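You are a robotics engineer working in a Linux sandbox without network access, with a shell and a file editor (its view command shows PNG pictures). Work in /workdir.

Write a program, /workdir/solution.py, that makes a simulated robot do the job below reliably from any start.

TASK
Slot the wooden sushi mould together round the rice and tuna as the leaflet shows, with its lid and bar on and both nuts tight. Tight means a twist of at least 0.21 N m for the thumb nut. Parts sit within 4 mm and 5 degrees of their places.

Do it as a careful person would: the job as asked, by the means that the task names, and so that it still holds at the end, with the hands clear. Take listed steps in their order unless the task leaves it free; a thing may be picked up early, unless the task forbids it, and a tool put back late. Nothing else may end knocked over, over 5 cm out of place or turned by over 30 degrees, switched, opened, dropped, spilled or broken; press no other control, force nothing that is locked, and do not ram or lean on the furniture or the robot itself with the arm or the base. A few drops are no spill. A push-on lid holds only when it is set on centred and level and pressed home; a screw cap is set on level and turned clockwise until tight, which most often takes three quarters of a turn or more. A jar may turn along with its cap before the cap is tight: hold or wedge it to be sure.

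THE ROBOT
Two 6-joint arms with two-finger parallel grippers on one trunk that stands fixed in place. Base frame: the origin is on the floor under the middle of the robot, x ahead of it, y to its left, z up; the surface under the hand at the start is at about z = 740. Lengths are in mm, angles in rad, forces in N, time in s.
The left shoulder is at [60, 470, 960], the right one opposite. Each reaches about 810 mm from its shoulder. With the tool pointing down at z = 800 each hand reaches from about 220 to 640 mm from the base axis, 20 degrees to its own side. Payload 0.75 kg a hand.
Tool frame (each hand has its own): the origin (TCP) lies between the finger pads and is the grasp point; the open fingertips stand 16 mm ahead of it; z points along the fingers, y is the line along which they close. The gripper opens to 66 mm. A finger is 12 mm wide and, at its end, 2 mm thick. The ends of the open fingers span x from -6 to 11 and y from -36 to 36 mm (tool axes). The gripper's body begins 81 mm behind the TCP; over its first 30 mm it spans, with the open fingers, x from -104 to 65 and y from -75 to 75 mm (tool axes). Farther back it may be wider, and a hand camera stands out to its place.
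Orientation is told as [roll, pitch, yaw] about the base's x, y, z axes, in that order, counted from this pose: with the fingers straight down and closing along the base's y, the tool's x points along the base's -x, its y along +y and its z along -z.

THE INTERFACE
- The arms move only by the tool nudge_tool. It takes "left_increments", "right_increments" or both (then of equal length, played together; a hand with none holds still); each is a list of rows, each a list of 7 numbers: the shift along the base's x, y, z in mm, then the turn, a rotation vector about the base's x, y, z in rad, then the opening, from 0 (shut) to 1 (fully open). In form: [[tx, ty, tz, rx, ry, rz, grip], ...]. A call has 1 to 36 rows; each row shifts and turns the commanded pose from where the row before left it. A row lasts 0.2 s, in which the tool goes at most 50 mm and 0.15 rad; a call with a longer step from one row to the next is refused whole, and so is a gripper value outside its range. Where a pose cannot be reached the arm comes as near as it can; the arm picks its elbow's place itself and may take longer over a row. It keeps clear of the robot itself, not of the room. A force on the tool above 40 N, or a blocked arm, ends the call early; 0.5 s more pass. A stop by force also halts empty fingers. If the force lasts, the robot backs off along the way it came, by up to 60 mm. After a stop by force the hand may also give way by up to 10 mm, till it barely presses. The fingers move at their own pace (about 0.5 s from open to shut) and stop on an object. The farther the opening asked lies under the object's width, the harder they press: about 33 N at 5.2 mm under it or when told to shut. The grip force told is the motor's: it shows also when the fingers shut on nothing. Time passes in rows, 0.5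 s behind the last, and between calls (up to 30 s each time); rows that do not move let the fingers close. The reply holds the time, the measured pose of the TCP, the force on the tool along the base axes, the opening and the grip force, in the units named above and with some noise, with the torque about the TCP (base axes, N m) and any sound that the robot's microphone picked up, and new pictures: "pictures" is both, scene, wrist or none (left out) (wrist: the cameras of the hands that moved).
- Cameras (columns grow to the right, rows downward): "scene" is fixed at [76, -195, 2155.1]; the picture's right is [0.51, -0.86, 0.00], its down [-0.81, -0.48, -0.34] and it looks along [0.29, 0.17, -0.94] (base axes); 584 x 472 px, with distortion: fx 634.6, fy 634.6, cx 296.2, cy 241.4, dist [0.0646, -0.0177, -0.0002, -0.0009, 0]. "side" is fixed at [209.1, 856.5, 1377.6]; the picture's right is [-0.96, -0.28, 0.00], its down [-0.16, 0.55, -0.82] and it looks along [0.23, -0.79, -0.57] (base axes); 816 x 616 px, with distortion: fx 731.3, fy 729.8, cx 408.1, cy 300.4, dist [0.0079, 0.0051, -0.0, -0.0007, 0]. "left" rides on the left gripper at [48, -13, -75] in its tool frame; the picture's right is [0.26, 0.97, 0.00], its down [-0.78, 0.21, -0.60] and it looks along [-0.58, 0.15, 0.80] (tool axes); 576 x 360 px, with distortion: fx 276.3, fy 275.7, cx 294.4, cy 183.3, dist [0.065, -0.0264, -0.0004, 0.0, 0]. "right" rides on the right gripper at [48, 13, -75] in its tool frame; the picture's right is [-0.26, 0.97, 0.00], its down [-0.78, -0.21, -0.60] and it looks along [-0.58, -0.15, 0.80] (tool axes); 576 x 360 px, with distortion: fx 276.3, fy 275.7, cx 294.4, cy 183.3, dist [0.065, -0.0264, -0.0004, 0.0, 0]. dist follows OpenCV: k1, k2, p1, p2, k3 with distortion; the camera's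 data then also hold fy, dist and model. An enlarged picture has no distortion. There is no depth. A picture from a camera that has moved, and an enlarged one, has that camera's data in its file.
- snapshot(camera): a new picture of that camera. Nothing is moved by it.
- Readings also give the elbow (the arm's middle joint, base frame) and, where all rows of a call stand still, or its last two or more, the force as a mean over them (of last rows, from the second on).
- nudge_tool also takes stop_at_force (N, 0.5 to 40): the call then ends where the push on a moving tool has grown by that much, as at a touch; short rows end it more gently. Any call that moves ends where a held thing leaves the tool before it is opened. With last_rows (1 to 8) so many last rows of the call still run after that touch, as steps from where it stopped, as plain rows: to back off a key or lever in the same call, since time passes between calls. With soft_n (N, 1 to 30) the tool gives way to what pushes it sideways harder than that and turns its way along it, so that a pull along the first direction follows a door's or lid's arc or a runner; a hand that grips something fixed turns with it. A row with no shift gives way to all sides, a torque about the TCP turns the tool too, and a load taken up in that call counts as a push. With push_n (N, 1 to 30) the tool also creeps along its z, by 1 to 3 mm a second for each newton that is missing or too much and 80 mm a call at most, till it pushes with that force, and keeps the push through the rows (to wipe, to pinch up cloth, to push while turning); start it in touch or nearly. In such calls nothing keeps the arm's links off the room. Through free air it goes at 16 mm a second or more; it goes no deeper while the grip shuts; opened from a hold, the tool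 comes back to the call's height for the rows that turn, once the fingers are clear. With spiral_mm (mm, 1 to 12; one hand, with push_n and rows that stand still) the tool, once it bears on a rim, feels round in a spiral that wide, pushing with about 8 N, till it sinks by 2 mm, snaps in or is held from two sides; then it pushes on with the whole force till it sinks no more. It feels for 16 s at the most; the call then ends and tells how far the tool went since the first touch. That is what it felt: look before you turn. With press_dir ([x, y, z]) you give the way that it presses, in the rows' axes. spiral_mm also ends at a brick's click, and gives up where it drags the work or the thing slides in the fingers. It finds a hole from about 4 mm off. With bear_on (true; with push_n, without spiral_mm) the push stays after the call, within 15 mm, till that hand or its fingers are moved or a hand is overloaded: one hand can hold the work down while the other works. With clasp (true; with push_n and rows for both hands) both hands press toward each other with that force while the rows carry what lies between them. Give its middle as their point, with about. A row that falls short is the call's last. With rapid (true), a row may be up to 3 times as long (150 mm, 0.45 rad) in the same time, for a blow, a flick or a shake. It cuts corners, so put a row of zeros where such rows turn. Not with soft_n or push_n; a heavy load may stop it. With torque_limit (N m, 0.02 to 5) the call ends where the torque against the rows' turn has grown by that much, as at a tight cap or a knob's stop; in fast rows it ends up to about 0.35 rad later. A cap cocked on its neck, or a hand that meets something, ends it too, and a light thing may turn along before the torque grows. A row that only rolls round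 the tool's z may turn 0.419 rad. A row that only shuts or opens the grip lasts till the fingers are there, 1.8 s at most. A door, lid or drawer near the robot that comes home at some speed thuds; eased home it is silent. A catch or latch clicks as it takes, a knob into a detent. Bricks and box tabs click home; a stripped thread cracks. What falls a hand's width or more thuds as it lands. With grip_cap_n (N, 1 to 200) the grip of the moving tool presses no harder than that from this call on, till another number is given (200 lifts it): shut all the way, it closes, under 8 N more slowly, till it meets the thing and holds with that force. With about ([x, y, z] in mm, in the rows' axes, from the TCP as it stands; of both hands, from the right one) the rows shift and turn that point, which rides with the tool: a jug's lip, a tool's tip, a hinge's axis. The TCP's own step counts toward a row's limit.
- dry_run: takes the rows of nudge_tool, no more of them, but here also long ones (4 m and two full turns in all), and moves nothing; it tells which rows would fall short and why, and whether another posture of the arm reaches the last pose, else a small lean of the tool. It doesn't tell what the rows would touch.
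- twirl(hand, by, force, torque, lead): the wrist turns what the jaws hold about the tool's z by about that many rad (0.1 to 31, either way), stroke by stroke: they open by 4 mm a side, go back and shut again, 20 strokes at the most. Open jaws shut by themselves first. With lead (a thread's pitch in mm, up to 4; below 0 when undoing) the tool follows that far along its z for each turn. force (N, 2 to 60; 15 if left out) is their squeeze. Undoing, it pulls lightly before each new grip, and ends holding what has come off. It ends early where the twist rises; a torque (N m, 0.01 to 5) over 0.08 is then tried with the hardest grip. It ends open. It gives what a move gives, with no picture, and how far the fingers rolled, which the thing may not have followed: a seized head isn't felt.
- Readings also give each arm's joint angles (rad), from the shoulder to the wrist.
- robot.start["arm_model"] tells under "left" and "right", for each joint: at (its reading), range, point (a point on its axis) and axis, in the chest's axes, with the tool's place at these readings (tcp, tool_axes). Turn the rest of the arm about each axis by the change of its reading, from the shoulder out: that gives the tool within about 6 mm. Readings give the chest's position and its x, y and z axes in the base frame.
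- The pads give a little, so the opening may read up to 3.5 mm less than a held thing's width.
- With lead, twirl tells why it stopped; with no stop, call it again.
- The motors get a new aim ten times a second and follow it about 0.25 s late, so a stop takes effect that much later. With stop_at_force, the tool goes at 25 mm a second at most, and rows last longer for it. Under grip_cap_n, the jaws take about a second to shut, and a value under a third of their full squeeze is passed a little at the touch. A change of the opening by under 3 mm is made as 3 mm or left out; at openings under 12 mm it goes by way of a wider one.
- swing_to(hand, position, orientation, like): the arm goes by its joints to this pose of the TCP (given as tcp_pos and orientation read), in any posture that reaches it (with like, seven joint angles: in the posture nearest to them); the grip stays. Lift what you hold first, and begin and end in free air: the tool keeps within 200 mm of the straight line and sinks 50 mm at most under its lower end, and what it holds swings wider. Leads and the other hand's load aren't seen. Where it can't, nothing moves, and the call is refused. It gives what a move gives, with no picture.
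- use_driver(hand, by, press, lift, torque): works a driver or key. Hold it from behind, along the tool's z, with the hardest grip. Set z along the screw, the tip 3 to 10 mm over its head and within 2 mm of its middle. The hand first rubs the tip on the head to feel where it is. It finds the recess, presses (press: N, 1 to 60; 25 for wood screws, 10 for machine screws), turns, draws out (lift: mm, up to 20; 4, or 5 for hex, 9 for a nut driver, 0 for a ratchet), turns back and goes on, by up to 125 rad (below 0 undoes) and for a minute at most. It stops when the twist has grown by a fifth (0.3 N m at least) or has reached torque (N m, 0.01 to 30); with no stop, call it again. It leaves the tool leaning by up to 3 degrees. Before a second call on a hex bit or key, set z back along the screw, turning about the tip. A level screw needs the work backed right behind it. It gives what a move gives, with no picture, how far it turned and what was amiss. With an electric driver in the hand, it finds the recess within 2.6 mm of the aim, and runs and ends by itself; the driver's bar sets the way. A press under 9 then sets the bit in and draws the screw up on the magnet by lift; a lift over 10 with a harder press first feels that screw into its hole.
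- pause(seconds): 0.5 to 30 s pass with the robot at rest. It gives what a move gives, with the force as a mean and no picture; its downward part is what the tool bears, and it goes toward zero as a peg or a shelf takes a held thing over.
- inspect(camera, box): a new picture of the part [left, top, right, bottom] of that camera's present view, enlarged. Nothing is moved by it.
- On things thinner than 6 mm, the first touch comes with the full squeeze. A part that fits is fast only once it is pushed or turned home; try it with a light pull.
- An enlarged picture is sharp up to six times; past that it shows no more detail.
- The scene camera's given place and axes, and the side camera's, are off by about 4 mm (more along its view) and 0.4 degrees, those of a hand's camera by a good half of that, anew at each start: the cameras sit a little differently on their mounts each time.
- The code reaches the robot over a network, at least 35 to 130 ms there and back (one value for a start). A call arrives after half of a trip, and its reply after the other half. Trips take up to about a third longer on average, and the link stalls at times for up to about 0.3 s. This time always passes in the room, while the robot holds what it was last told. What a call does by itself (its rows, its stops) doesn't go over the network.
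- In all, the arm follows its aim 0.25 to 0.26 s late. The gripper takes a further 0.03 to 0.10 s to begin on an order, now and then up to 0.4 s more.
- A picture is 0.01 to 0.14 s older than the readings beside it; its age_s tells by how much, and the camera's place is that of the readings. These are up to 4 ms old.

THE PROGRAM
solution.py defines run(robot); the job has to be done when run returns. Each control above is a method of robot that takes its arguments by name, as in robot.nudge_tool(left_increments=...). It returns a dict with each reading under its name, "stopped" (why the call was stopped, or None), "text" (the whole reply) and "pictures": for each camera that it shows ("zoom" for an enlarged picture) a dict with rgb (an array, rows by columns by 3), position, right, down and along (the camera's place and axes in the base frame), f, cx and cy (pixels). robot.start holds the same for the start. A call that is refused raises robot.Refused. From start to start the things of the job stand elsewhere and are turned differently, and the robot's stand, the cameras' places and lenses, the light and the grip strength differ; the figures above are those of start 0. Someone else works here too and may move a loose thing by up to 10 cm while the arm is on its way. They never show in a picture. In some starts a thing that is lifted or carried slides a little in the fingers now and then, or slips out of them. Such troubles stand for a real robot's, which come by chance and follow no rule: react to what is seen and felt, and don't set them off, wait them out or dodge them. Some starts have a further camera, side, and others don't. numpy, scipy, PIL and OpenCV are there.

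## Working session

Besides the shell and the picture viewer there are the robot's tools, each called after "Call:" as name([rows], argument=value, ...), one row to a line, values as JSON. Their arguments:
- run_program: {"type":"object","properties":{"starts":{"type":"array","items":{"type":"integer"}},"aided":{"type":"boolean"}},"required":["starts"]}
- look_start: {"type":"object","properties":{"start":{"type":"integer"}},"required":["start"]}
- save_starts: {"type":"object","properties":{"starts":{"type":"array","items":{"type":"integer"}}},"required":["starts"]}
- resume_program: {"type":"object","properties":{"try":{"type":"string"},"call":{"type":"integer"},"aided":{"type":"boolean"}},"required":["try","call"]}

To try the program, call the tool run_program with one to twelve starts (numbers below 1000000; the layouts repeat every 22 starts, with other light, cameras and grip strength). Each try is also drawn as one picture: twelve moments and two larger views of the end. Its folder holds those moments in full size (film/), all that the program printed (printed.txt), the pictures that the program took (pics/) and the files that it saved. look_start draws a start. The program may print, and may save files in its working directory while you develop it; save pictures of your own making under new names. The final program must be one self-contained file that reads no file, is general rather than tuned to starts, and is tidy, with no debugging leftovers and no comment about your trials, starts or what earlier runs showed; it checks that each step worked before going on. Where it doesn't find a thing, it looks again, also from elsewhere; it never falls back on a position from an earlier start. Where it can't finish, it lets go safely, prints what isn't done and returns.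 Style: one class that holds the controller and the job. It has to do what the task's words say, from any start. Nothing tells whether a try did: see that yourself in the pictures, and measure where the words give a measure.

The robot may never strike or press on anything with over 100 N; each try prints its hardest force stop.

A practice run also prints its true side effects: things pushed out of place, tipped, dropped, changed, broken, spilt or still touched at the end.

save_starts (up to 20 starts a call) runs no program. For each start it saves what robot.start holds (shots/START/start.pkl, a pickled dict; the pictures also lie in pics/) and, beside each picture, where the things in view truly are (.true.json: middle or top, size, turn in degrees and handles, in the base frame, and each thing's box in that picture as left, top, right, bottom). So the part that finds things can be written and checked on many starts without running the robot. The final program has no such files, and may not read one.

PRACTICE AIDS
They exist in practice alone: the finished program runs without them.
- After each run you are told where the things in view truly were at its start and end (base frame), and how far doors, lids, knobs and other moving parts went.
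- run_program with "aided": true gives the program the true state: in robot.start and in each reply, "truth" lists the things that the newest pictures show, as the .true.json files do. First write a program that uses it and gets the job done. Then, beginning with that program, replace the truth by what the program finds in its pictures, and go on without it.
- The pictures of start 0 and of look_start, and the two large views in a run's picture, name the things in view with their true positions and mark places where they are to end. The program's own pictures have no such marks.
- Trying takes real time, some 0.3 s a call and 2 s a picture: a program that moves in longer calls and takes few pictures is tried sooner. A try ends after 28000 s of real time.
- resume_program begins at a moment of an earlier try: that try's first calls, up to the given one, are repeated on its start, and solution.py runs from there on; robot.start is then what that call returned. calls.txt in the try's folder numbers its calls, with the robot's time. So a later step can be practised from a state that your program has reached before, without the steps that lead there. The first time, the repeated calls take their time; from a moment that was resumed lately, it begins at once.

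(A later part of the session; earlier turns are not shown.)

```bash
cd /workdir; python3 - <<'E'
import pickle, numpy as np
d=pickle.load(open('shots/0/start.pkl','rb'))
def show(d,ind=0):
    for k,v in d.items():
        if isinstance(v,dict): print(' '*ind,k,':'); show(v,ind+2)
        elif isinstance(v,np.ndarray): print(' '*ind,k,v.shape, v if v.size<20 else '')
        else: print(' '*ind,k,repr(v))
show(d)
E
python3 - <<'E'
import json
for s in range(22):
    print('---',s)
    t=json.load(open(f'/workdir/shots/{s}/pics/000_scene.true.json'))
    for x in t['things']: print('  ',x['name'],x['centre'],x['size'],x['yaw'],x['tilt'],x['foot_top_z'])
E
```

```text
 stopped None
 text 'time: 0.0\nleft_tcp_pos: [305.5, 178.7, 1069.9]\nleft_orientation: [0.012, 0.009, -0.004]\nleft_contact_force: [0.2, 0.0, -0.6]\nleft_moment: [-0.05, -0.01, 0.02]\nleft_finger_gap: 66.0\nleft_gripper_force: 0.1\nleft_joint angles: [0.871, 0.084, 0.0, 1.436, 0.0, 1.637, 0.867]\nleft_elbow: [113.8, 405.0, 1254.0]\nright_tcp_pos: [274.5, -88.8, 1074.8]\nright_orientation: [-0.012, 0.007, 0.006]\nright_contact_force: [-0.2, 0.2, 0.1]\nright_moment: [-0.01, 0.03, 0.02]\nright_finger_gap: 66.0\nright_gripper_force: 0.0\nright_joint angles: [1.058, 0.293, 0.0, 1.129, 0.0, 1.735, 1.052]\nright_elbow: [130.1, -345.0, 1230.0]\nchest position: [0.1, -0.1, 960.0]\nchest axes: [[1.0, 0.0, 0.0], [0.0, 1.0, 0.0], [0.0, 0.0, 1.0]]'
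 time 0.0
 left_tcp_pos [305.5, 178.7, 1069.9]
 left_orientation [0.012, 0.009, -0.004]
 left_contact_force [0.2, 0.0, -0.6]
 left_moment [-0.05, -0.01, 0.02]
 left_finger_gap 66.0
 left_gripper_force 0.1
 left_joint angles [0.871, 0.084, 0.0, 1.436, 0.0, 1.637, 0.867]
 left_elbow [113.8, 405.0, 1254.0]
 right_tcp_pos [274.5, -88.8, 1074.8]
 right_orientation [-0.012, 0.007, 0.006]
 right_contact_force [-0.2, 0.2, 0.1]
 right_moment [-0.01, 0.03, 0.02]
 right_finger_gap 66.0
 right_gripper_force 0.0
 right_joint angles [1.058, 0.293, 0.0, 1.129, 0.0, 1.735, 1.052]
 right_elbow [130.1, -345.0, 1230.0]
 chest position [0.1, -0.1, 960.0]
 chest axes [[1.0, 0.0, 0.0], [0.0, 1.0, 0.0], [0.0, 0.0, 1.0]]
 pictures :
   scene :
     position (3,) [  76.  -195.  2155.1]
     right (3,) [ 0.5052 -0.863   0.    ]
     down (3,) [-0.8125 -0.4756 -0.3372]
     along (3,) [ 0.291   0.1703 -0.9414]
     f 634.6
     cx 296.2
     cy 241.4
     fy 634.6
     dist (5,) [ 0.0646 -0.0177 -0.0002 -0.0009  0.    ]
     model 'radial'
     age_s 0.066
     rgb (472, 584, 3) 
   right :
     position (3,) [ 227.2  -74.7 1150.6]
     right (3,) [ 0.2516  0.9678 -0.0144]
     down (3,) [ 0.7805 -0.1941  0.5942]
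     along (3,) [ 0.5722 -0.1607 -0.8042]
     f 276.3
     cx 294.4
     cy 183.3
     fy 275.7
     dist (5,) [ 0.065  -0.0264 -0.0004  0.      0.    ]
     model 'radial'
     age_s 0.044
     rgb (360, 576, 3) 
   left :
     position (3,) [ 258.3  165.1 1145.1]
     right (3,) [-0.253   0.9674  0.0137]
     down (3,) [0.7815 0.1959 0.5924]
     along (3,) [ 0.5704  0.1605 -0.8056]
     f 276.3
     cx 294.4
     cy 183.3
     fy 275.7
     dist (5,) [ 0.065  -0.0264 -0.0004  0.      0.    ]
     model 'radial'
     age_s 0.044
     rgb (360, 576, 3) 
   side :
     position (3,) [ 209.1  856.5 1377.6]
     right (3,) [-0.9602 -0.2793  0.    ]
     down (3,) [-0.1603  0.5511 -0.8189]
     along (3,) [ 0.2287 -0.7863 -0.574 ]
     f 731.3
     cx 408.1
     cy 300.4
     fy 729.8
     dist (5,) [ 0.0079  0.0051 -0.     -0.0007  0.    ]
     model 'radial'
     age_s 0.092
     rgb (616, 816, 3) 
 arm_model :
   left :
     at [0.87127, 0.0836, 0.0, 1.43588, -0.0007, 1.63747, 0.86743]
     range [[-3.05433, 3.05433], [-1.81514, 1.22173], [0.0, 0.0], [0.03491, 3.10669], [-3.05433, 3.05433], [-1.8326, 2.19911], [-3.05433, 3.05433]]
     point [[60.0, 470.0, -48.1], [60.0, 470.0, 0.0], [60.0, 470.0, 0.0], [114.3, 405.4, 294.0], [242.9, 252.6, 304.2], [307.2, 176.2, 309.4], [306.3, 177.5, 204.7]]
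     axis [[0.0, 0.0, -1.0], [0.7651, 0.6439, 0.0], [0.0, 0.0, 0.0], [0.7651, 0.6439, 0.0], [-0.643, 0.7641, -0.0514], [0.7651, 0.6439, 0.0007], [0.0093, -0.0121, 0.9999]]
     slides [False, False, False, False, False, False, False]
     tcp [305.5, 178.6, 109.7]
     tool_axes [[-1.0, 0.003, 0.0085], [0.0031, 0.9999, 0.0121], [-0.0085, 0.0121, -0.9999]]
   right :
     at [1.05819, 0.29287, 0.0, 1.12888, 0.00052, 1.73486, 1.05278]
     range [[-3.05433, 3.05433], [-1.81514, 1.22173], [0.0, 0.0], [0.03491, 3.10669], [-3.05433, 3.05433], [-1.8326, 2.19911], [-3.05433, 3.05433]]
     point [[60.0, -470.0, -48.0], [60.0, -470.0, 0.0], [60.0, -470.0, 0.0], [130.4, -344.8, 270.0], [227.5, -172.5, 299.8], [276.0, -86.3, 314.6], [275.1, -87.7, 209.9]]
     axis [[0.0, 0.0, 1.0], [-0.8714, 0.4905, 0.0], [0.0, 0.0, 0.0], [-0.8714, 0.4905, 0.0], [0.485, 0.8618, 0.1486], [-0.8715, 0.4904, 0.0005], [-0.0078, -0.0128, -0.9999]]
     slides [False, False, False, False, False, False, False]
     tcp [274.5, -88.9, 114.9]
     tool_axes [[-1.0, -0.0047, 0.0071], [-0.0047, 0.9999, -0.0128], [-0.007, -0.0128, -0.9999]]
--- 0
   mould base [374.0, 71.0, 815.0] [290.0, 130.0, 132.0] 156.0 0 [749.0, 881.0]
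   rice bar [353.0, 347.0, 760.0] [155.0, 46.0, 24.0] 48.0 7 [740.0, 780.0]
   tuna slice [500.0, 376.0, 754.0] [76.0, 46.0, 11.0] -93.0 0 [749.0, 760.0]
   tuna slice [494.0, 268.0, 754.0] [76.0, 46.0, 11.0] -93.0 0 [749.0, 760.0]
   long wall [369.0, -232.0, 774.0] [220.0, 12.0, 50.0] -93.0 0 [749.0, 799.0]
   long wall [424.0, -235.0, 774.0] [220.0, 12.0, 50.0] -93.0 0 [749.0, 799.0]
   end wall [486.0, -193.0, 774.0] [110.0, 12.0, 50.0] -93.0 0 [749.0, 799.0]
   end wall [541.0, -195.0, 774.0] [110.0, 12.0, 50.0] -93.0 0 [749.0, 799.0]
   mould lid [634.0, 404.0, 765.0] [157.0, 48.0, 32.0] -41.0 0 [749.0, 781.0]
   clamp bar [558.0, 39.0, 756.0] [290.0, 26.0, 14.0] -93.0 0 [749.0, 763.0]
   thumb nut [604.0, -266.0, 757.0] [30.0, 30.0, 16.0] -157.0 0 [749.0, 765.0]
   thumb nut [588.0, -348.0, 757.0] [30.0, 30.0, 16.0] -64.0 0 [749.0, 765.0]
   black cutting board [498.0, 42.0, 748.0] [800.0, 300.0, 17.0] -93.0 0 [740.0, 757.0]
--- 1
   mould base [364.0, 71.0, 815.0] [290.0, 130.0, 132.0] 163.0 0 [749.0, 881.0]
   rice bar [375.0, 299.0, 761.0] [155.0, 46.0, 24.0] -108.0 0 [749.0, 773.0]
   tuna slice [492.0, 354.0, 754.0] [76.0, 46.0, 11.0] -90.0 0 [749.0, 760.0]
   tuna slice [492.0, 246.0, 754.0] [76.0, 46.0, 11.0] -90.0 0 [749.0, 760.0]
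   long wall [392.0, -260.0, 774.0] [220.0, 12.0, 50.0] -90.0 0 [749.0, 799.0]
   long wall [447.0, -260.0, 774.0] [220.0, 12.0, 50.0] -90.0 0 [749.0, 799.0]
   end wall [507.0, -215.0, 774.0] [110.0, 12.0, 50.0] -90.0 0 [749.0, 799.0]
   end wall [562.0, -215.0, 774.0] [110.0, 12.0, 50.0] -90.0 0 [749.0, 799.0]
   mould lid [609.0, 384.0, 765.0] [157.0, 48.0, 32.0] -5.0 0 [749.0, 781.0]
   clamp bar [580.0, 92.0, 756.0] [290.0, 26.0, 14.0] 91.0 0 [749.0, 763.0]
   thumb nut [517.0, -361.0, 757.0] [30.0, 30.0, 16.0] 88.0 0 [749.0, 765.0]
   thumb nut [605.0, -390.0, 753.0] [30.0, 30.0, 16.0] 39.0 28 [736.0, 770.0]
   black cutting board [507.0, 20.0, 748.0] [800.0, 300.0, 17.0] -90.0 0 [740.0, 757.0]
--- 2
   mould base [348.0, -79.0, 815.0] [290.0, 130.0, 132.0] 1.0 4 [740.0, 889.0]
   rice bar [276.0, 329.0, 752.0] [155.0, 46.0, 24.0] -138.0 0 [740.0, 764.0]
   tuna slice [513.0, 435.0, 749.0] [76.0, 46.0, 11.0] 0.0 11 [740.0, 759.0]
   tuna slice [499.0, 289.0, 754.0] [76.0, 46.0, 11.0] -56.0 0 [749.0, 760.0]
   long wall [387.0, -269.0, 774.0] [220.0, 12.0, 50.0] -90.0 0 [749.0, 799.0]
   long wall [442.0, -269.0, 774.0] [220.0, 12.0, 50.0] -90.0 0 [749.0, 799.0]
   end wall [502.0, -224.0, 774.0] [110.0, 12.0, 50.0] -90.0 0 [749.0, 799.0]
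   end wall [557.0, -224.0, 774.0] [110.0, 12.0, 50.0] -90.0 0 [749.0, 799.0]
   mould lid [646.0, 331.0, 765.0] [157.0, 48.0, 32.0] -14.0 0 [749.0, 781.0]
   clamp bar [562.0, 11.0, 756.0] [290.0, 26.0, 14.0] -90.0 0 [749.0, 763.0]
   thumb nut [334.0, -193.0, 754.0] [30.0, 30.0, 16.0] -83.0 90 [736.0, 773.0]
   thumb nut [509.0, -377.0, 757.0] [30.0, 30.0, 16.0] 58.0 0 [749.0, 765.0]
   black cutting board [502.0, 11.0, 748.0] [800.0, 300.0, 17.0] -90.0 0 [740.0, 757.0]
--- 3
   mould base [349.0, 108.0, 814.0] [290.0, 130.0, 132.0] -139.0 3 [740.0, 889.0]
   rice bar [344.0, 448.0, 759.0] [155.0, 46.0, 24.0] 60.0 8 [740.0, 779.0]
   tuna slice [423.0, 313.0, 754.0] [76.0, 46.0, 11.0] 99.0 0 [749.0, 760.0]
   tuna slice [492.0, 346.0, 754.0] [76.0, 46.0, 11.0] -90.0 0 [749.0, 760.0]
   long wall [392.0, -160.0, 774.0] [220.0, 12.0, 50.0] -90.0 0 [749.0, 799.0]
   long wall [447.0, -160.0, 774.0] [220.0, 12.0, 50.0] -90.0 0 [749.0, 799.0]
   end wall [507.0, -115.0, 774.0] [110.0, 12.0, 50.0] -90.0 0 [749.0, 799.0]
   end wall [562.0, -115.0, 774.0] [110.0, 12.0, 50.0] -90.0 0 [749.0, 799.0]
   mould lid [590.0, 466.0, 765.0] [157.0, 48.0, 32.0] -108.0 0 [749.0, 781.0]
   clamp bar [567.0, 120.0, 756.0] [290.0, 26.0, 14.0] -90.0 0 [749.0, 763.0]
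   thumb nut [535.0, -216.0, 757.0] [30.0, 30.0, 16.0] 58.0 0 [749.0, 765.0]
   thumb nut [640.0, -315.0, 748.0] [30.0, 30.0, 16.0] 12.0 0 [740.0, 756.0]
   black cutting board [507.0, 120.0, 748.0] [800.0, 300.0, 17.0] -90.0 0 [740.0, 757.0]
--- 4
   mould base [350.0, 119.0, 815.0] [290.0, 130.0, 132.0] -137.0 0 [749.0, 881.0]
   rice bar [368.0, 423.0, 761.0] [155.0, 46.0, 24.0] 48.0 0 [749.0, 773.0]
   tuna slice [494.0, 447.0, 754.0] [76.0, 46.0, 11.0] -92.0 0 [749.0, 760.0]
   tuna slice [543.0, 345.0, 754.0] [76.0, 46.0, 11.0] -131.0 0 [749.0, 760.0]
   long wall [371.0, -163.0, 774.0] [220.0, 12.0, 50.0] -92.0 0 [749.0, 799.0]
   long wall [426.0, -165.0, 774.0] [220.0, 12.0, 50.0] -92.0 0 [749.0, 799.0]
   end wall [487.0, -122.0, 774.0] [110.0, 12.0, 50.0] -92.0 0 [749.0, 799.0]
   end wall [542.0, -124.0, 774.0] [110.0, 12.0, 50.0] -92.0 0 [749.0, 799.0]
   mould lid [626.0, 440.0, 765.0] [157.0, 48.0, 32.0] -14.0 0 [749.0, 781.0]
   clamp bar [620.0, -73.0, 756.0] [290.0, 26.0, 14.0] -84.0 0 [749.0, 763.0]
   thumb nut [613.0, -289.0, 757.0] [30.0, 30.0, 16.0] -6.0 0 [749.0, 765.0]
   thumb nut [501.0, -216.0, 757.0] [30.0, 30.0, 16.0] -129.0 0 [749.0, 765.0]
   black cutting board [496.0, 113.0, 748.0] [800.0, 300.0, 17.0] -92.0 0 [740.0, 757.0]
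--- 5
   mould base [398.0, 27.0, 815.0] [290.0, 130.0, 132.0] -93.0 0 [749.0, 881.0]
   rice bar [348.0, 354.0, 761.0] [155.0, 46.0, 24.0] 137.0 0 [749.0, 773.0]
   tuna slice [488.0, 412.0, 754.0] [76.0, 46.0, 11.0] -24.0 0 [749.0, 760.0]
   tuna slice [486.0, 235.0, 754.0] [76.0, 46.0, 11.0] 29.0 0 [749.0, 760.0]
   long wall [372.0, -257.0, 774.0] [220.0, 12.0, 50.0] -91.0 0 [749.0, 799.0]
   long wall [427.0, -258.0, 774.0] [220.0, 12.0, 50.0] -91.0 0 [749.0, 799.0]
   end wall [488.0, -214.0, 774.0] [110.0, 12.0, 50.0] -91.0 0 [749.0, 799.0]
   end wall [543.0, -215.0, 774.0] [110.0, 12.0, 50.0] -91.0 0 [749.0, 799.0]
   mould lid [643.0, 298.0, 765.0] [157.0, 48.0, 32.0] -21.0 0 [749.0, 781.0]
   clamp bar [552.0, 20.0, 756.0] [290.0, 26.0, 14.0] -91.0 0 [749.0, 763.0]
   thumb nut [588.0, -249.0, 757.0] [30.0, 30.0, 16.0] 87.0 0 [749.0, 765.0]
   thumb nut [511.0, -318.0, 757.0] [30.0, 30.0, 16.0] 163.0 0 [749.0, 765.0]
   black cutting board [492.0, 21.0, 748.0] [800.0, 300.0, 17.0] -91.0 0 [740.0, 757.0]
--- 6
   mould base [396.0, 139.0, 815.0] [290.0, 130.0, 132.0] -154.0 0 [749.0, 881.0]
   rice bar [336.0, 437.0, 760.0] [155.0, 46.0, 24.0] -6.0 6 [740.0, 780.0]
   tuna slice [659.0, 385.0, 752.0] [76.0, 46.0, 11.0] -94.0 16 [740.0, 765.0]
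   tuna slice [390.0, 308.0, 754.0] [76.0, 46.0, 11.0] 16.0 0 [749.0, 760.0]
   long wall [398.0, -173.0, 774.0] [220.0, 12.0, 50.0] -89.0 0 [749.0, 799.0]
   long wall [453.0, -172.0, 774.0] [220.0, 12.0, 50.0] -89.0 0 [749.0, 799.0]
   end wall [512.0, -125.0, 774.0] [110.0, 12.0, 50.0] -89.0 0 [749.0, 799.0]
   end wall [567.0, -124.0, 774.0] [110.0, 12.0, 50.0] -89.0 0 [749.0, 799.0]
   mould lid [511.0, 473.0, 765.0] [157.0, 48.0, 32.0] -121.0 0 [749.0, 781.0]
   clamp bar [631.0, 100.0, 756.0] [290.0, 26.0, 14.0] 90.0 0 [749.0, 763.0]
   thumb nut [583.0, -249.0, 757.0] [30.0, 30.0, 16.0] -109.0 0 [749.0, 765.0]
   thumb nut [658.0, -142.0, 757.0] [30.0, 30.0, 16.0] 1.0 0 [749.0, 765.0]
   black cutting board [507.0, 109.0, 748.0] [800.0, 300.0, 17.0] -89.0 0 [740.0, 757.0]
--- 7
   mould base [452.0, 20.0, 815.0] [290.0, 130.0, 132.0] -90.0 0 [749.0, 881.0]
   rice bar [362.0, 347.0, 761.0] [155.0, 46.0, 24.0] -50.0 0 [749.0, 773.0]
   tuna slice [499.0, 392.0, 754.0] [76.0, 46.0, 11.0] 162.0 0 [749.0, 760.0]
   tuna slice [460.0, 220.0, 754.0] [76.0, 46.0, 11.0] 1.0 0 [749.0, 760.0]
   long wall [392.0, -260.0, 774.0] [220.0, 12.0, 50.0] -90.0 0 [749.0, 799.0]
   long wall [447.0, -260.0, 774.0] [220.0, 12.0, 50.0] -90.0 0 [749.0, 799.0]
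   end wall [507.0, -215.0, 774.0] [110.0, 12.0, 50.0] -90.0 0 [749.0, 799.0]
   end wall [562.0, -215.0, 774.0] [110.0, 12.0, 50.0] -90.0 0 [749.0, 799.0]
   mould lid [608.0, 273.0, 765.0] [157.0, 48.0, 32.0] -112.0 0 [749.0, 781.0]
   clamp bar [567.0, 20.0, 756.0] [290.0, 26.0, 14.0] -90.0 0 [749.0, 763.0]
   thumb nut [578.0, -313.0, 757.0] [30.0, 30.0, 16.0] -77.0 0 [749.0, 765.0]
   thumb nut [585.0, -423.0, 748.0] [30.0, 30.0, 16.0] 110.0 0 [740.0, 756.0]
   black cutting board [507.0, 20.0, 748.0] [800.0, 300.0, 17.0] -90.0 0 [740.0, 757.0]
--- 8
   mould base [419.0, 37.0, 815.0] [290.0, 130.0, 132.0] 105.0 0 [749.0, 881.0]
   rice bar [432.0, 462.0, 752.0] [155.0, 46.0, 24.0] 169.0 0 [740.0, 764.0]
   tuna slice [570.0, 251.0, 754.0] [76.0, 46.0, 11.0] 7.0 0 [749.0, 760.0]
   tuna slice [473.0, 293.0, 754.0] [76.0, 46.0, 11.0] 86.0 0 [749.0, 760.0]
   long wall [392.0, -260.0, 774.0] [220.0, 12.0, 50.0] -90.0 0 [749.0, 799.0]
   long wall [447.0, -260.0, 774.0] [220.0, 12.0, 50.0] -90.0 0 [749.0, 799.0]
   end wall [507.0, -215.0, 774.0] [110.0, 12.0, 50.0] -90.0 0 [749.0, 799.0]
   end wall [562.0, -215.0, 774.0] [110.0, 12.0, 50.0] -90.0 0 [749.0, 799.0]
   mould lid [579.0, 374.0, 765.0] [157.0, 48.0, 32.0] 89.0 0 [749.0, 781.0]
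   clamp bar [567.0, 20.0, 756.0] [290.0, 26.0, 14.0] -90.0 0 [749.0, 763.0]
   thumb nut [627.0, -291.0, 757.0] [30.0, 30.0, 16.0] -18.0 0 [749.0, 765.0]
   thumb nut [519.0, -418.0, 748.0] [30.0, 30.0, 16.0] -67.0 0 [740.0, 756.0]
   black cutting board [507.0, 20.0, 748.0] [800.0, 300.0, 17.0] -90.0 0 [740.0, 757.0]
--- 9
   mould base [452.0, 70.0, 815.0] [290.0, 130.0, 132.0] -90.0 0 [749.0, 881.0]
   rice bar [366.0, 379.0, 761.0] [155.0, 46.0, 24.0] 59.0 0 [749.0, 773.0]
   tuna slice [490.0, 353.0, 754.0] [76.0, 46.0, 11.0] 1.0 0 [749.0, 760.0]
   tuna slice [345.0, 240.0, 752.0] [76.0, 46.0, 11.0] -86.0 15 [740.0, 763.0]
   long wall [392.0, -210.0, 774.0] [220.0, 12.0, 50.0] -90.0 0 [749.0, 799.0]
   long wall [447.0, -210.0, 774.0] [220.0, 12.0, 50.0] -90.0 0 [749.0, 799.0]
   end wall [507.0, -165.0, 774.0] [110.0, 12.0, 50.0] -90.0 0 [749.0, 799.0]
   end wall [562.0, -165.0, 774.0] [110.0, 12.0, 50.0] -90.0 0 [749.0, 799.0]
   mould lid [556.0, 430.0, 765.0] [157.0, 48.0, 32.0] 179.0 0 [749.0, 781.0]
   clamp bar [616.0, 100.0, 756.0] [290.0, 26.0, 14.0] 106.0 0 [749.0, 763.0]
   thumb nut [501.0, -373.0, 748.0] [30.0, 30.0, 16.0] -113.0 0 [740.0, 756.0]
   thumb nut [668.0, -202.0, 753.0] [30.0, 30.0, 16.0] 56.0 30 [736.0, 770.0]
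   black cutting board [507.0, 70.0, 748.0] [800.0, 300.0, 17.0] -90.0 0 [740.0, 757.0]
--- 10
   mould base [359.0, 142.0, 815.0] [290.0, 130.0, 132.0] -4.0 0 [749.0, 881.0]
   rice bar [478.0, 531.0, 759.0] [155.0, 46.0, 24.0] -44.0 6 [740.0, 779.0]
   tuna slice [665.0, 392.0, 754.0] [76.0, 46.0, 11.0] -55.0 12 [740.0, 767.0]
   tuna slice [346.0, 296.0, 753.0] [76.0, 46.0, 11.0] -38.0 10 [740.0, 765.0]
   long wall [384.0, -164.0, 774.0] [220.0, 12.0, 50.0] -91.0 0 [749.0, 799.0]
   long wall [439.0, -165.0, 774.0] [220.0, 12.0, 50.0] -91.0 0 [749.0, 799.0]
   end wall [500.0, -122.0, 774.0] [110.0, 12.0, 50.0] -91.0 0 [749.0, 799.0]
   end wall [555.0, -123.0, 774.0] [110.0, 12.0, 50.0] -91.0 0 [749.0, 799.0]
   mould lid [585.0, 392.0, 765.0] [157.0, 48.0, 32.0] -91.0 0 [749.0, 781.0]
   clamp bar [565.0, 112.0, 756.0] [290.0, 26.0, 14.0] -91.0 0 [749.0, 763.0]
   thumb nut [605.0, -146.0, 757.0] [30.0, 30.0, 16.0] 27.0 0 [749.0, 765.0]
   thumb nut [625.0, -199.0, 757.0] [30.0, 30.0, 16.0] -157.0 0 [749.0, 765.0]
   black cutting board [505.0, 113.0, 748.0] [800.0, 300.0, 17.0] -91.0 0 [740.0, 757.0]
   sushi mould leaflet [780.0, 120.0, 873.0] [420.0, 193.0, 265.0] -90.0 0 [740.0, 1005.0]
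--- 11
   mould base [361.0, 35.0, 815.0] [290.0, 130.0, 132.0] 5.0 0 [749.0, 881.0]
   rice bar [367.0, 385.0, 761.0] [155.0, 46.0, 24.0] 46.0 0 [749.0, 773.0]
   tuna slice [500.0, 435.0, 754.0] [76.0, 46.0, 11.0] -173.0 0 [749.0, 760.0]
   tuna slice [503.0, 331.0, 754.0] [76.0, 46.0, 11.0] 75.0 0 [749.0, 760.0]
   long wall [392.0, -210.0, 774.0] [220.0, 12.0, 50.0] -90.0 0 [749.0, 799.0]
   long wall [447.0, -210.0, 774.0] [220.0, 12.0, 50.0] -90.0 0 [749.0, 799.0]
   end wall [507.0, -165.0, 774.0] [110.0, 12.0, 50.0] -90.0 0 [749.0, 799.0]
   end wall [562.0, -165.0, 774.0] [110.0, 12.0, 50.0] -90.0 0 [749.0, 799.0]
   mould lid [640.0, 321.0, 765.0] [157.0, 48.0, 32.0] -90.0 0 [749.0, 781.0]
   clamp bar [567.0, 70.0, 756.0] [290.0, 26.0, 14.0] -90.0 0 [749.0, 763.0]
   thumb nut [582.0, -323.0, 757.0] [30.0, 30.0, 16.0] -104.0 0 [749.0, 765.0]
   thumb nut [520.0, -358.0, 748.0] [30.0, 30.0, 16.0] -39.0 0 [740.0, 756.0]
   black cutting board [507.0, 70.0, 748.0] [800.0, 300.0, 17.0] -90.0 0 [740.0, 757.0]
--- 12
   mould base [369.0, 53.0, 815.0] [290.0, 130.0, 132.0] -5.0 0 [749.0, 881.0]
   rice bar [352.0, 425.0, 760.0] [155.0, 46.0, 24.0] 32.0 6 [740.0, 781.0]
   tuna slice [406.0, 276.0, 754.0] [76.0, 46.0, 11.0] 94.0 0 [749.0, 760.0]
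   tuna slice [556.0, 486.0, 752.0] [76.0, 46.0, 11.0] 126.0 9 [740.0, 764.0]
   long wall [392.0, -210.0, 774.0] [220.0, 12.0, 50.0] -90.0 0 [749.0, 799.0]
   long wall [447.0, -210.0, 774.0] [220.0, 12.0, 50.0] -90.0 0 [749.0, 799.0]
   end wall [507.0, -165.0, 774.0] [110.0, 12.0, 50.0] -90.0 0 [749.0, 799.0]
   end wall [562.0, -165.0, 774.0] [110.0, 12.0, 50.0] -90.0 0 [749.0, 799.0]
   mould lid [571.0, 334.0, 765.0] [157.0, 48.0, 32.0] 103.0 0 [749.0, 781.0]
   clamp bar [567.0, 70.0, 756.0] [290.0, 26.0, 14.0] -90.0 0 [749.0, 763.0]
   thumb nut [543.0, -358.0, 748.0] [30.0, 30.0, 16.0] 133.0 0 [740.0, 756.0]
   thumb nut [650.0, -166.0, 757.0] [30.0, 30.0, 16.0] -88.0 0 [749.0, 765.0]
   black cutting board [507.0, 70.0, 748.0] [800.0, 300.0, 17.0] -90.0 0 [740.0, 757.0]
--- 13
   mould base [435.0, 14.0, 815.0] [290.0, 130.0, 132.0] -90.0 0 [749.0, 881.0]
   rice bar [350.0, 334.0, 760.0] [155.0, 46.0, 24.0] 14.0 6 [740.0, 781.0]
   tuna slice [527.0, 217.0, 754.0] [76.0, 46.0, 11.0] 15.0 0 [749.0, 760.0]
   tuna slice [405.0, 232.0, 754.0] [76.0, 46.0, 11.0] 156.0 0 [749.0, 760.0]
   long wall [392.0, -260.0, 774.0] [220.0, 12.0, 50.0] -90.0 0 [749.0, 799.0]
   long wall [447.0, -260.0, 774.0] [220.0, 12.0, 50.0] -90.0 0 [749.0, 799.0]
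   end wall [507.0, -215.0, 774.0] [110.0, 12.0, 50.0] -90.0 0 [749.0, 799.0]
   end wall [562.0, -215.0, 774.0] [110.0, 12.0, 50.0] -90.0 0 [749.0, 799.0]
   mould lid [634.0, 315.0, 765.0] [157.0, 48.0, 32.0] 176.0 0 [749.0, 781.0]
   clamp bar [567.0, 20.0, 756.0] [290.0, 26.0, 14.0] -90.0 0 [749.0, 763.0]
   thumb nut [646.0, -319.0, 757.0] [30.0, 30.0, 16.0] 10.0 0 [749.0, 765.0]
   thumb nut [622.0, -369.0, 757.0] [30.0, 30.0, 16.0] 176.0 0 [749.0, 765.0]
   black cutting board [507.0, 20.0, 748.0] [800.0, 300.0, 17.0] -90.0 0 [740.0, 757.0]
--- 14
   mould base [397.0, 149.0, 814.0] [290.0, 130.0, 132.0] 97.0 6 [740.0, 888.0]
   rice bar [373.0, 428.0, 752.0] [155.0, 46.0, 24.0] 84.0 0 [740.0, 764.0]
   tuna slice [541.0, 459.0, 754.0] [76.0, 46.0, 11.0] -89.0 0 [749.0, 760.0]
   tuna slice [556.0, 339.0, 754.0] [76.0, 46.0, 11.0] 86.0 0 [749.0, 760.0]
   long wall [449.0, -157.0, 774.0] [220.0, 12.0, 50.0] -89.0 0 [749.0, 799.0]
   long wall [504.0, -156.0, 774.0] [220.0, 12.0, 50.0] -89.0 0 [749.0, 799.0]
   end wall [563.0, -110.0, 774.0] [110.0, 12.0, 50.0] -89.0 0 [749.0, 799.0]
   end wall [618.0, -109.0, 774.0] [110.0, 12.0, 50.0] -89.0 0 [749.0, 799.0]
   mould lid [624.0, 436.0, 765.0] [157.0, 48.0, 32.0] -86.0 0 [749.0, 781.0]
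   clamp bar [696.0, 267.0, 756.0] [290.0, 26.0, 14.0] -87.0 0 [749.0, 763.0]
   thumb nut [618.0, -267.0, 757.0] [30.0, 30.0, 16.0] 142.0 0 [749.0, 765.0]
   thumb nut [552.0, -313.0, 748.0] [30.0, 30.0, 16.0] -18.0 0 [740.0, 756.0]
   black cutting board [560.0, 125.0, 748.0] [800.0, 300.0, 17.0] -89.0 0 [740.0, 757.0]
--- 15
   mould base [452.0, 20.0, 815.0] [290.0, 130.0, 132.0] -90.0 0 [749.0, 881.0]
   rice bar [362.0, 354.0, 761.0] [155.0, 46.0, 24.0] 153.0 0 [749.0, 773.0]
   tuna slice [494.0, 409.0, 754.0] [76.0, 46.0, 11.0] 124.0 0 [749.0, 760.0]
   tuna slice [518.0, 295.0, 754.0] [76.0, 46.0, 11.0] -15.0 0 [749.0, 760.0]
   long wall [392.0, -260.0, 774.0] [220.0, 12.0, 50.0] -90.0 0 [749.0, 799.0]
   long wall [447.0, -260.0, 774.0] [220.0, 12.0, 50.0] -90.0 0 [749.0, 799.0]
   end wall [507.0, -215.0, 774.0] [110.0, 12.0, 50.0] -90.0 0 [749.0, 799.0]
   end wall [562.0, -215.0, 774.0] [110.0, 12.0, 50.0] -90.0 0 [749.0, 799.0]
   mould lid [624.0, 254.0, 765.0] [157.0, 48.0, 32.0] -84.0 0 [749.0, 781.0]
   clamp bar [614.0, -72.0, 756.0] [290.0, 26.0, 14.0] -91.0 0 [749.0, 763.0]
   thumb nut [529.0, -332.0, 757.0] [30.0, 30.0, 16.0] 42.0 0 [749.0, 765.0]
   thumb nut [628.0, -259.0, 757.0] [30.0, 30.0, 16.0] 69.0 0 [749.0, 765.0]
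   black cutting board [507.0, 20.0, 748.0] [800.0, 300.0, 17.0] -90.0 0 [740.0, 757.0]
--- 16
   mould base [370.0, 75.0, 815.0] [290.0, 130.0, 132.0] 20.0 0 [749.0, 881.0]
   rice bar [350.0, 349.0, 760.0] [155.0, 46.0, 24.0] -54.0 8 [740.0, 781.0]
   tuna slice [535.0, 423.0, 754.0] [76.0, 46.0, 11.0] 108.0 0 [749.0, 760.0]
   tuna slice [492.0, 296.0, 754.0] [76.0, 46.0, 11.0] -90.0 0 [749.0, 760.0]
   long wall [392.0, -210.0, 774.0] [220.0, 12.0, 50.0] -90.0 0 [749.0, 799.0]
   long wall [447.0, -210.0, 774.0] [220.0, 12.0, 50.0] -90.0 0 [749.0, 799.0]
   end wall [507.0, -165.0, 774.0] [110.0, 12.0, 50.0] -90.0 0 [749.0, 799.0]
   end wall [562.0, -165.0, 774.0] [110.0, 12.0, 50.0] -90.0 0 [749.0, 799.0]
   mould lid [631.0, 388.0, 765.0] [157.0, 48.0, 32.0] -89.0 0 [749.0, 781.0]
   clamp bar [573.0, 133.0, 756.0] [290.0, 26.0, 14.0] -91.0 0 [749.0, 763.0]
   thumb nut [607.0, -215.0, 757.0] [30.0, 30.0, 16.0] -140.0 0 [749.0, 765.0]
   thumb nut [593.0, -304.0, 757.0] [30.0, 30.0, 16.0] -106.0 0 [749.0, 765.0]
   black cutting board [507.0, 70.0, 748.0] [800.0, 300.0, 17.0] -90.0 0 [740.0, 757.0]
--- 17
   mould base [373.0, 47.0, 815.0] [290.0, 130.0, 132.0] 6.0 0 [749.0, 881.0]
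   rice bar [413.0, 457.0, 761.0] [155.0, 46.0, 24.0] -21.0 0 [749.0, 773.0]
   tuna slice [542.0, 471.0, 754.0] [76.0, 46.0, 11.0] 94.0 0 [749.0, 760.0]
   tuna slice [493.0, 322.0, 754.0] [76.0, 46.0, 11.0] -90.0 0 [749.0, 760.0]
   long wall [391.0, -183.0, 774.0] [220.0, 12.0, 50.0] -90.0 0 [749.0, 799.0]
   long wall [446.0, -184.0, 774.0] [220.0, 12.0, 50.0] -90.0 0 [749.0, 799.0]
   end wall [506.0, -139.0, 774.0] [110.0, 12.0, 50.0] -90.0 0 [749.0, 799.0]
   end wall [561.0, -139.0, 774.0] [110.0, 12.0, 50.0] -90.0 0 [749.0, 799.0]
   mould lid [665.0, 476.0, 764.0] [157.0, 48.0, 32.0] 88.0 21 [739.0, 788.0]
   clamp bar [567.0, 96.0, 756.0] [290.0, 26.0, 14.0] -90.0 0 [749.0, 763.0]
   thumb nut [634.0, -285.0, 757.0] [30.0, 30.0, 16.0] 158.0 0 [749.0, 765.0]
   thumb nut [656.0, -190.0, 757.0] [30.0, 30.0, 16.0] 130.0 0 [749.0, 765.0]
   black cutting board [507.0, 96.0, 748.0] [800.0, 300.0, 17.0] -90.0 0 [740.0, 757.0]
--- 18
   mould base [444.0, 56.0, 815.0] [290.0, 130.0, 132.0] -92.0 0 [749.0, 881.0]
   rice bar [367.0, 369.0, 761.0] [155.0, 46.0, 24.0] -141.0 0 [749.0, 773.0]
   tuna slice [519.0, 462.0, 753.0] [76.0, 46.0, 11.0] -103.0 11 [740.0, 766.0]
   tuna slice [491.0, 280.0, 754.0] [76.0, 46.0, 11.0] -92.0 0 [749.0, 760.0]
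   long wall [375.0, -222.0, 774.0] [220.0, 12.0, 50.0] -92.0 0 [749.0, 799.0]
   long wall [430.0, -224.0, 774.0] [220.0, 12.0, 50.0] -92.0 0 [749.0, 799.0]
   end wall [491.0, -181.0, 774.0] [110.0, 12.0, 50.0] -92.0 0 [749.0, 799.0]
   end wall [546.0, -183.0, 774.0] [110.0, 12.0, 50.0] -92.0 0 [749.0, 799.0]
   mould lid [583.0, 331.0, 765.0] [157.0, 48.0, 32.0] -92.0 0 [749.0, 781.0]
   clamp bar [587.0, 91.0, 756.0] [290.0, 26.0, 14.0] -100.0 0 [749.0, 763.0]
   thumb nut [627.0, -212.0, 757.0] [30.0, 30.0, 16.0] 4.0 0 [749.0, 765.0]
   thumb nut [600.0, -295.0, 757.0] [30.0, 30.0, 16.0] 18.0 0 [749.0, 765.0]
   black cutting board [499.0, 54.0, 748.0] [800.0, 300.0, 17.0] -92.0 0 [740.0, 757.0]
--- 19
   mould base [452.0, 70.0, 815.0] [290.0, 130.0, 132.0] -90.0 0 [749.0, 881.0]
   rice bar [342.0, 352.0, 760.0] [155.0, 46.0, 24.0] -11.0 6 [740.0, 779.0]
   tuna slice [670.0, 344.0, 752.0] [76.0, 46.0, 11.0] -51.0 10 [740.0, 765.0]
   tuna slice [408.0, 265.0, 754.0] [76.0, 46.0, 11.0] -162.0 0 [749.0, 760.0]
   long wall [392.0, -210.0, 774.0] [220.0, 12.0, 50.0] -90.0 0 [749.0, 799.0]
   long wall [447.0, -210.0, 774.0] [220.0, 12.0, 50.0] -90.0 0 [749.0, 799.0]
   end wall [507.0, -165.0, 774.0] [110.0, 12.0, 50.0] -90.0 0 [749.0, 799.0]
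   end wall [562.0, -165.0, 774.0] [110.0, 12.0, 50.0] -90.0 0 [749.0, 799.0]
   mould lid [534.0, 447.0, 765.0] [157.0, 48.0, 32.0] 27.0 0 [749.0, 781.0]
   clamp bar [605.0, 43.0, 756.0] [290.0, 26.0, 14.0] 112.0 0 [749.0, 763.0]
   thumb nut [641.0, -299.0, 757.0] [30.0, 30.0, 16.0] -74.0 0 [749.0, 765.0]
   thumb nut [639.0, -166.0, 757.0] [30.0, 30.0, 16.0] 84.0 0 [749.0, 765.0]
   black cutting board [507.0, 70.0, 748.0] [800.0, 300.0, 17.0] -90.0 0 [740.0, 757.0]
--- 20
   mould base [341.0, 135.0, 814.0] [290.0, 130.0, 132.0] -72.0 4 [740.0, 888.0]
   rice bar [352.0, 476.0, 759.0] [155.0, 46.0, 24.0] 57.0 20 [740.0, 778.0]
   tuna slice [516.0, 496.0, 751.0] [76.0, 46.0, 11.0] -45.0 8 [740.0, 762.0]
   tuna slice [492.0, 296.0, 754.0] [76.0, 46.0, 11.0] -90.0 0 [749.0, 760.0]
   long wall [392.0, -210.0, 774.0] [220.0, 12.0, 50.0] -90.0 0 [749.0, 799.0]
   long wall [447.0, -210.0, 774.0] [220.0, 12.0, 50.0] -90.0 0 [749.0, 799.0]
   end wall [507.0, -165.0, 774.0] [110.0, 12.0, 50.0] -90.0 0 [749.0, 799.0]
   end wall [562.0, -165.0, 774.0] [110.0, 12.0, 50.0] -90.0 0 [749.0, 799.0]
   mould lid [646.0, 416.0, 765.0] [157.0, 48.0, 32.0] -50.0 0 [749.0, 781.0]
   clamp bar [567.0, 70.0, 756.0] [290.0, 26.0, 14.0] -90.0 0 [749.0, 763.0]
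   thumb nut [637.0, -166.0, 757.0] [30.0, 30.0, 16.0] 75.0 0 [749.0, 765.0]
   thumb nut [514.0, -21.0, 757.0] [30.0, 30.0, 16.0] 19.0 0 [749.0, 765.0]
   black cutting board [507.0, 70.0, 748.0] [800.0, 300.0, 17.0] -90.0 0 [740.0, 757.0]
--- 21
   mould base [442.0, 17.0, 815.0] [290.0, 130.0, 132.0] 176.0 0 [749.0, 881.0]
   rice bar [368.0, 348.0, 757.0] [155.0, 46.0, 24.0] 111.0 6 [740.0, 774.0]
   tuna slice [488.0, 270.0, 754.0] [76.0, 46.0, 11.0] 67.0 0 [749.0, 760.0]
   tuna slice [598.0, 312.0, 754.0] [76.0, 46.0, 11.0] -178.0 0 [749.0, 760.0]
   long wall [445.0, -220.0, 774.0] [220.0, 12.0, 50.0] -90.0 0 [749.0, 799.0]
   long wall [500.0, -219.0, 774.0] [220.0, 12.0, 50.0] -90.0 0 [749.0, 799.0]
   end wall [559.0, -174.0, 774.0] [110.0, 12.0, 50.0] -90.0 0 [749.0, 799.0]
   end wall [614.0, -174.0, 774.0] [110.0, 12.0, 50.0] -90.0 0 [749.0, 799.0]
   mould lid [646.0, 447.0, 765.0] [157.0, 48.0, 32.0] -125.0 0 [749.0, 781.0]
   clamp bar [618.0, 61.0, 756.0] [290.0, 26.0, 14.0] -90.0 0 [749.0, 763.0]
   thumb nut [702.0, -297.0, 757.0] [30.0, 30.0, 16.0] 130.0 0 [749.0, 765.0]
   thumb nut [584.0, -274.0, 757.0] [30.0, 30.0, 16.0] 142.0 0 [749.0, 765.0]
   black cutting board [558.0, 61.0, 748.0] [800.0, 300.0, 17.0] -90.0 0 [740.0, 757.0]
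```

```bash
cd /workdir; cat > solution.py <<'E'
import numpy as np
def run(robot):
    for cam,box in [('side',[10,70,320,400]),('side',[20,150,170,290]),('side',[130,90,280,230]),('side',[90,230,240,370]),('side',[170,170,320,310]),
       ('scene',[250,40,450,230]),('scene',[255,50,355,140]),('scene',[350,85,450,175]),('scene',[320,140,420,230]),('scene',[255,100,355,190]),
       ('side',[340,220,580,410]),('side',[360,160,540,280]),('side',[430,160,540,270]),('side',[350,160,460,270]),('side',[100,400,240,540]),('side',[230,380,500,550]),('side',[470,280,590,410]),('side',[350,220,470,350])]:
        r=robot.inspect(camera=cam,box=box)
        p=r['pictures']
        for k in p: print(k,p[k]['rgb'].shape,p[k]['f'],p[k]['cx'],p[k]['cy'],r['time'])
    print(r['text'])
    print(r.keys(), p['zoom'].keys())
E
```

```text
(no output)
```

Call:
run_program(starts=[0])

```text
start 0: the program crashed; ended at 0 s after 1 calls; force stops 0; side effects: none; picture: runs/003_start0/film.png
truly, at the start (base frame, mm): mould base middle [374.0, 71.0, 815.0], turned 156.0 degrees; rice bar middle [353.0, 347.0, 760.0], turned 48.0 degrees; tuna slice middle [500.0, 376.0, 754.0], turned -93.0 degrees; tuna slice middle [494.0, 268.0, 754.0], turned -93.0 degrees; long wall middle [369.0, -232.0, 774.0], turned -93.0 degrees; long wall middle [424.0, -235.0, 774.0], turned -93.0 degrees; end wall middle [486.0, -193.0, 774.0], turned -93.0 degrees; end wall middle [541.0, -195.0, 774.0], turned -93.0 degrees; mould lid middle [634.0, 404.0, 765.0], turned -41.0 degrees; clamp bar middle [558.0, 39.0, 756.0], turned -93.0 degrees; thumb nut middle [604.0, -266.0, 757.0], turned -157.0 degrees; thumb nut middle [588.0, -348.0, 757.0], turned -64.0 degrees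; black cutting board middle [498.0, 42.0, 748.0], turned -93.0 degrees
truly, at the end (base frame, mm): mould base middle [374.0, 71.0, 815.0], turned 156.0 degrees; rice bar middle [353.0, 347.0, 760.0], turned 48.0 degrees; tuna slice middle [500.0, 376.0, 754.0], turned -93.0 degrees; tuna slice middle [494.0, 268.0, 754.0], turned -93.0 degrees; long wall middle [369.0, -232.0, 774.0], turned -93.0 degrees; long wall middle [424.0, -235.0, 774.0], turned -93.0 degrees; end wall middle [486.0, -193.0, 774.0], turned -93.0 degrees; end wall middle [541.0, -195.0, 774.0], turned -93.0 degrees; mould lid middle [634.0, 404.0, 765.0], turned -41.0 degrees; clamp bar middle [558.0, 39.0, 756.0], turned -93.0 degrees; thumb nut middle [604.0, -266.0, 757.0], turned -157.0 degrees; thumb nut middle [588.0, -348.0, 757.0], turned -64.0 degrees; black cutting board middle [498.0, 42.0, 748.0], turned -93.0 degrees
Traceback (most recent call last):
  File "solution.py", line 8, in run
    for k in p: print(k,p[k]['rgb'].shape,p[k]['f'],p[k]['cx'],p[k]['cy'],r['time'])
                                                                          ~^^^^^^^^
KeyError: 'time'
```

```bash
cd /workdir; sed -i "s/,r\['time'\])/)/" solution.py; ls -R runs
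```

```text
runs:
003_start0

runs/003_start0:
calls.txt
film
film.png
pics
printed.txt
solution.py

runs/003_start0/film:
00_0s.png
01_0s.png
02_0s.png
03_0s.png
04_0s.png
05_0s.png
06_0s.png
07_0s.png
08_0s.png
09_0s.png
10_0s.png
11_0s.png

runs/003_start0/pics:
000_left.json
000_left.png
000_right.json
000_right.png
000_scene.json
000_scene.png
000_side.json
000_side.png
001_zoom.json
001_zoom.png
```

Call:
run_program(starts=[0])

```text
start 0: the program ran to its end; ended at 1 s after 18 calls; force stops 0; side effects: none; picture: runs/004_start0/film.png
truly, at the start (base frame, mm): mould base middle [374.0, 71.0, 815.0], turned 156.0 degrees; rice bar middle [353.0, 347.0, 760.0], turned 48.0 degrees; tuna slice middle [500.0, 376.0, 754.0], turned -93.0 degrees; tuna slice middle [494.0, 268.0, 754.0], turned -93.0 degrees; long wall middle [369.0, -232.0, 774.0], turned -93.0 degrees; long wall middle [424.0, -235.0, 774.0], turned -93.0 degrees; end wall middle [486.0, -193.0, 774.0], turned -93.0 degrees; end wall middle [541.0, -195.0, 774.0], turned -93.0 degrees; mould lid middle [634.0, 404.0, 765.0], turned -41.0 degrees; clamp bar middle [558.0, 39.0, 756.0], turned -93.0 degrees; thumb nut middle [604.0, -266.0, 757.0], turned -157.0 degrees; thumb nut middle [588.0, -348.0, 757.0], turned -64.0 degrees; black cutting board middle [498.0, 42.0, 748.0], turned -93.0 degrees
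truly, at the end (base frame, mm): mould base middle [374.0, 71.0, 815.0], turned 156.0 degrees; rice bar middle [353.0, 347.0, 760.0], turned 48.0 degrees; tuna slice middle [500.0, 376.0, 754.0], turned -93.0 degrees; tuna slice middle [494.0, 268.0, 754.0], turned -93.0 degrees; long wall middle [369.0, -232.0, 774.0], turned -93.0 degrees; long wall middle [424.0, -235.0, 774.0], turned -93.0 degrees; end wall middle [486.0, -193.0, 774.0], turned -93.0 degrees; end wall middle [541.0, -195.0, 774.0], turned -93.0 degrees; mould lid middle [634.0, 404.0, 765.0], turned -41.0 degrees; clamp bar middle [558.0, 39.0, 756.0], turned -93.0 degrees; thumb nut middle [604.0, -266.0, 757.0], turned -157.0 degrees; thumb nut middle [588.0, -348.0, 757.0], turned -64.0 degrees; black cutting board middle [498.0, 42.0, 748.0], turned -93.0 degrees
zoom (612, 816, 3) 1354.6 787.6 427.1
zoom (612, 816, 3) 3196.0 1772.0 657.2
zoom (612, 816, 3) 3194.1 1293.2 919.5
zoom (612, 816, 3) 3192.3 1466.9 307.7
zoom (612, 816, 3) 3192.3 1118.9 569.8
zoom (475, 584, 3) 1597.3 157.1 503.4
zoom (475, 584, 3) 3382.1 245.0 1014.1
zoom (475, 584, 3) 3363.8 -256.3 825.4
zoom (475, 584, 3) 3354.6 -97.6 534.9
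zoom (475, 584, 3) 3363.8 245.2 747.1
zoom (612, 816, 3) 2351.0 241.0 258.9
zoom (612, 816, 3) 3315.5 217.9 671.2
zoom (612, 816, 3) 4060.6 -19.1 781.2
zoom (612, 816, 3) 4060.6 425.0 781.2
zoom (612, 816, 3) 3194.1 1445.4 -435.0
zoom (612, 816, 3) 2211.3 537.9 -192.4
zoom (612, 816, 3) 3436.5 -164.9 95.9
zoom (612, 816, 3) 3436.5 398.9 378.5
4.70 times; it has an f, cx and cy of its own
dict_keys(['stopped', 'text', '4.70 times; it has an f, cx and cy of its own', 'pictures']) dict_keys(['position', 'right', 'down', 'along', 'f', 'cx', 'cy', 'age_s', 'rgb'])
```

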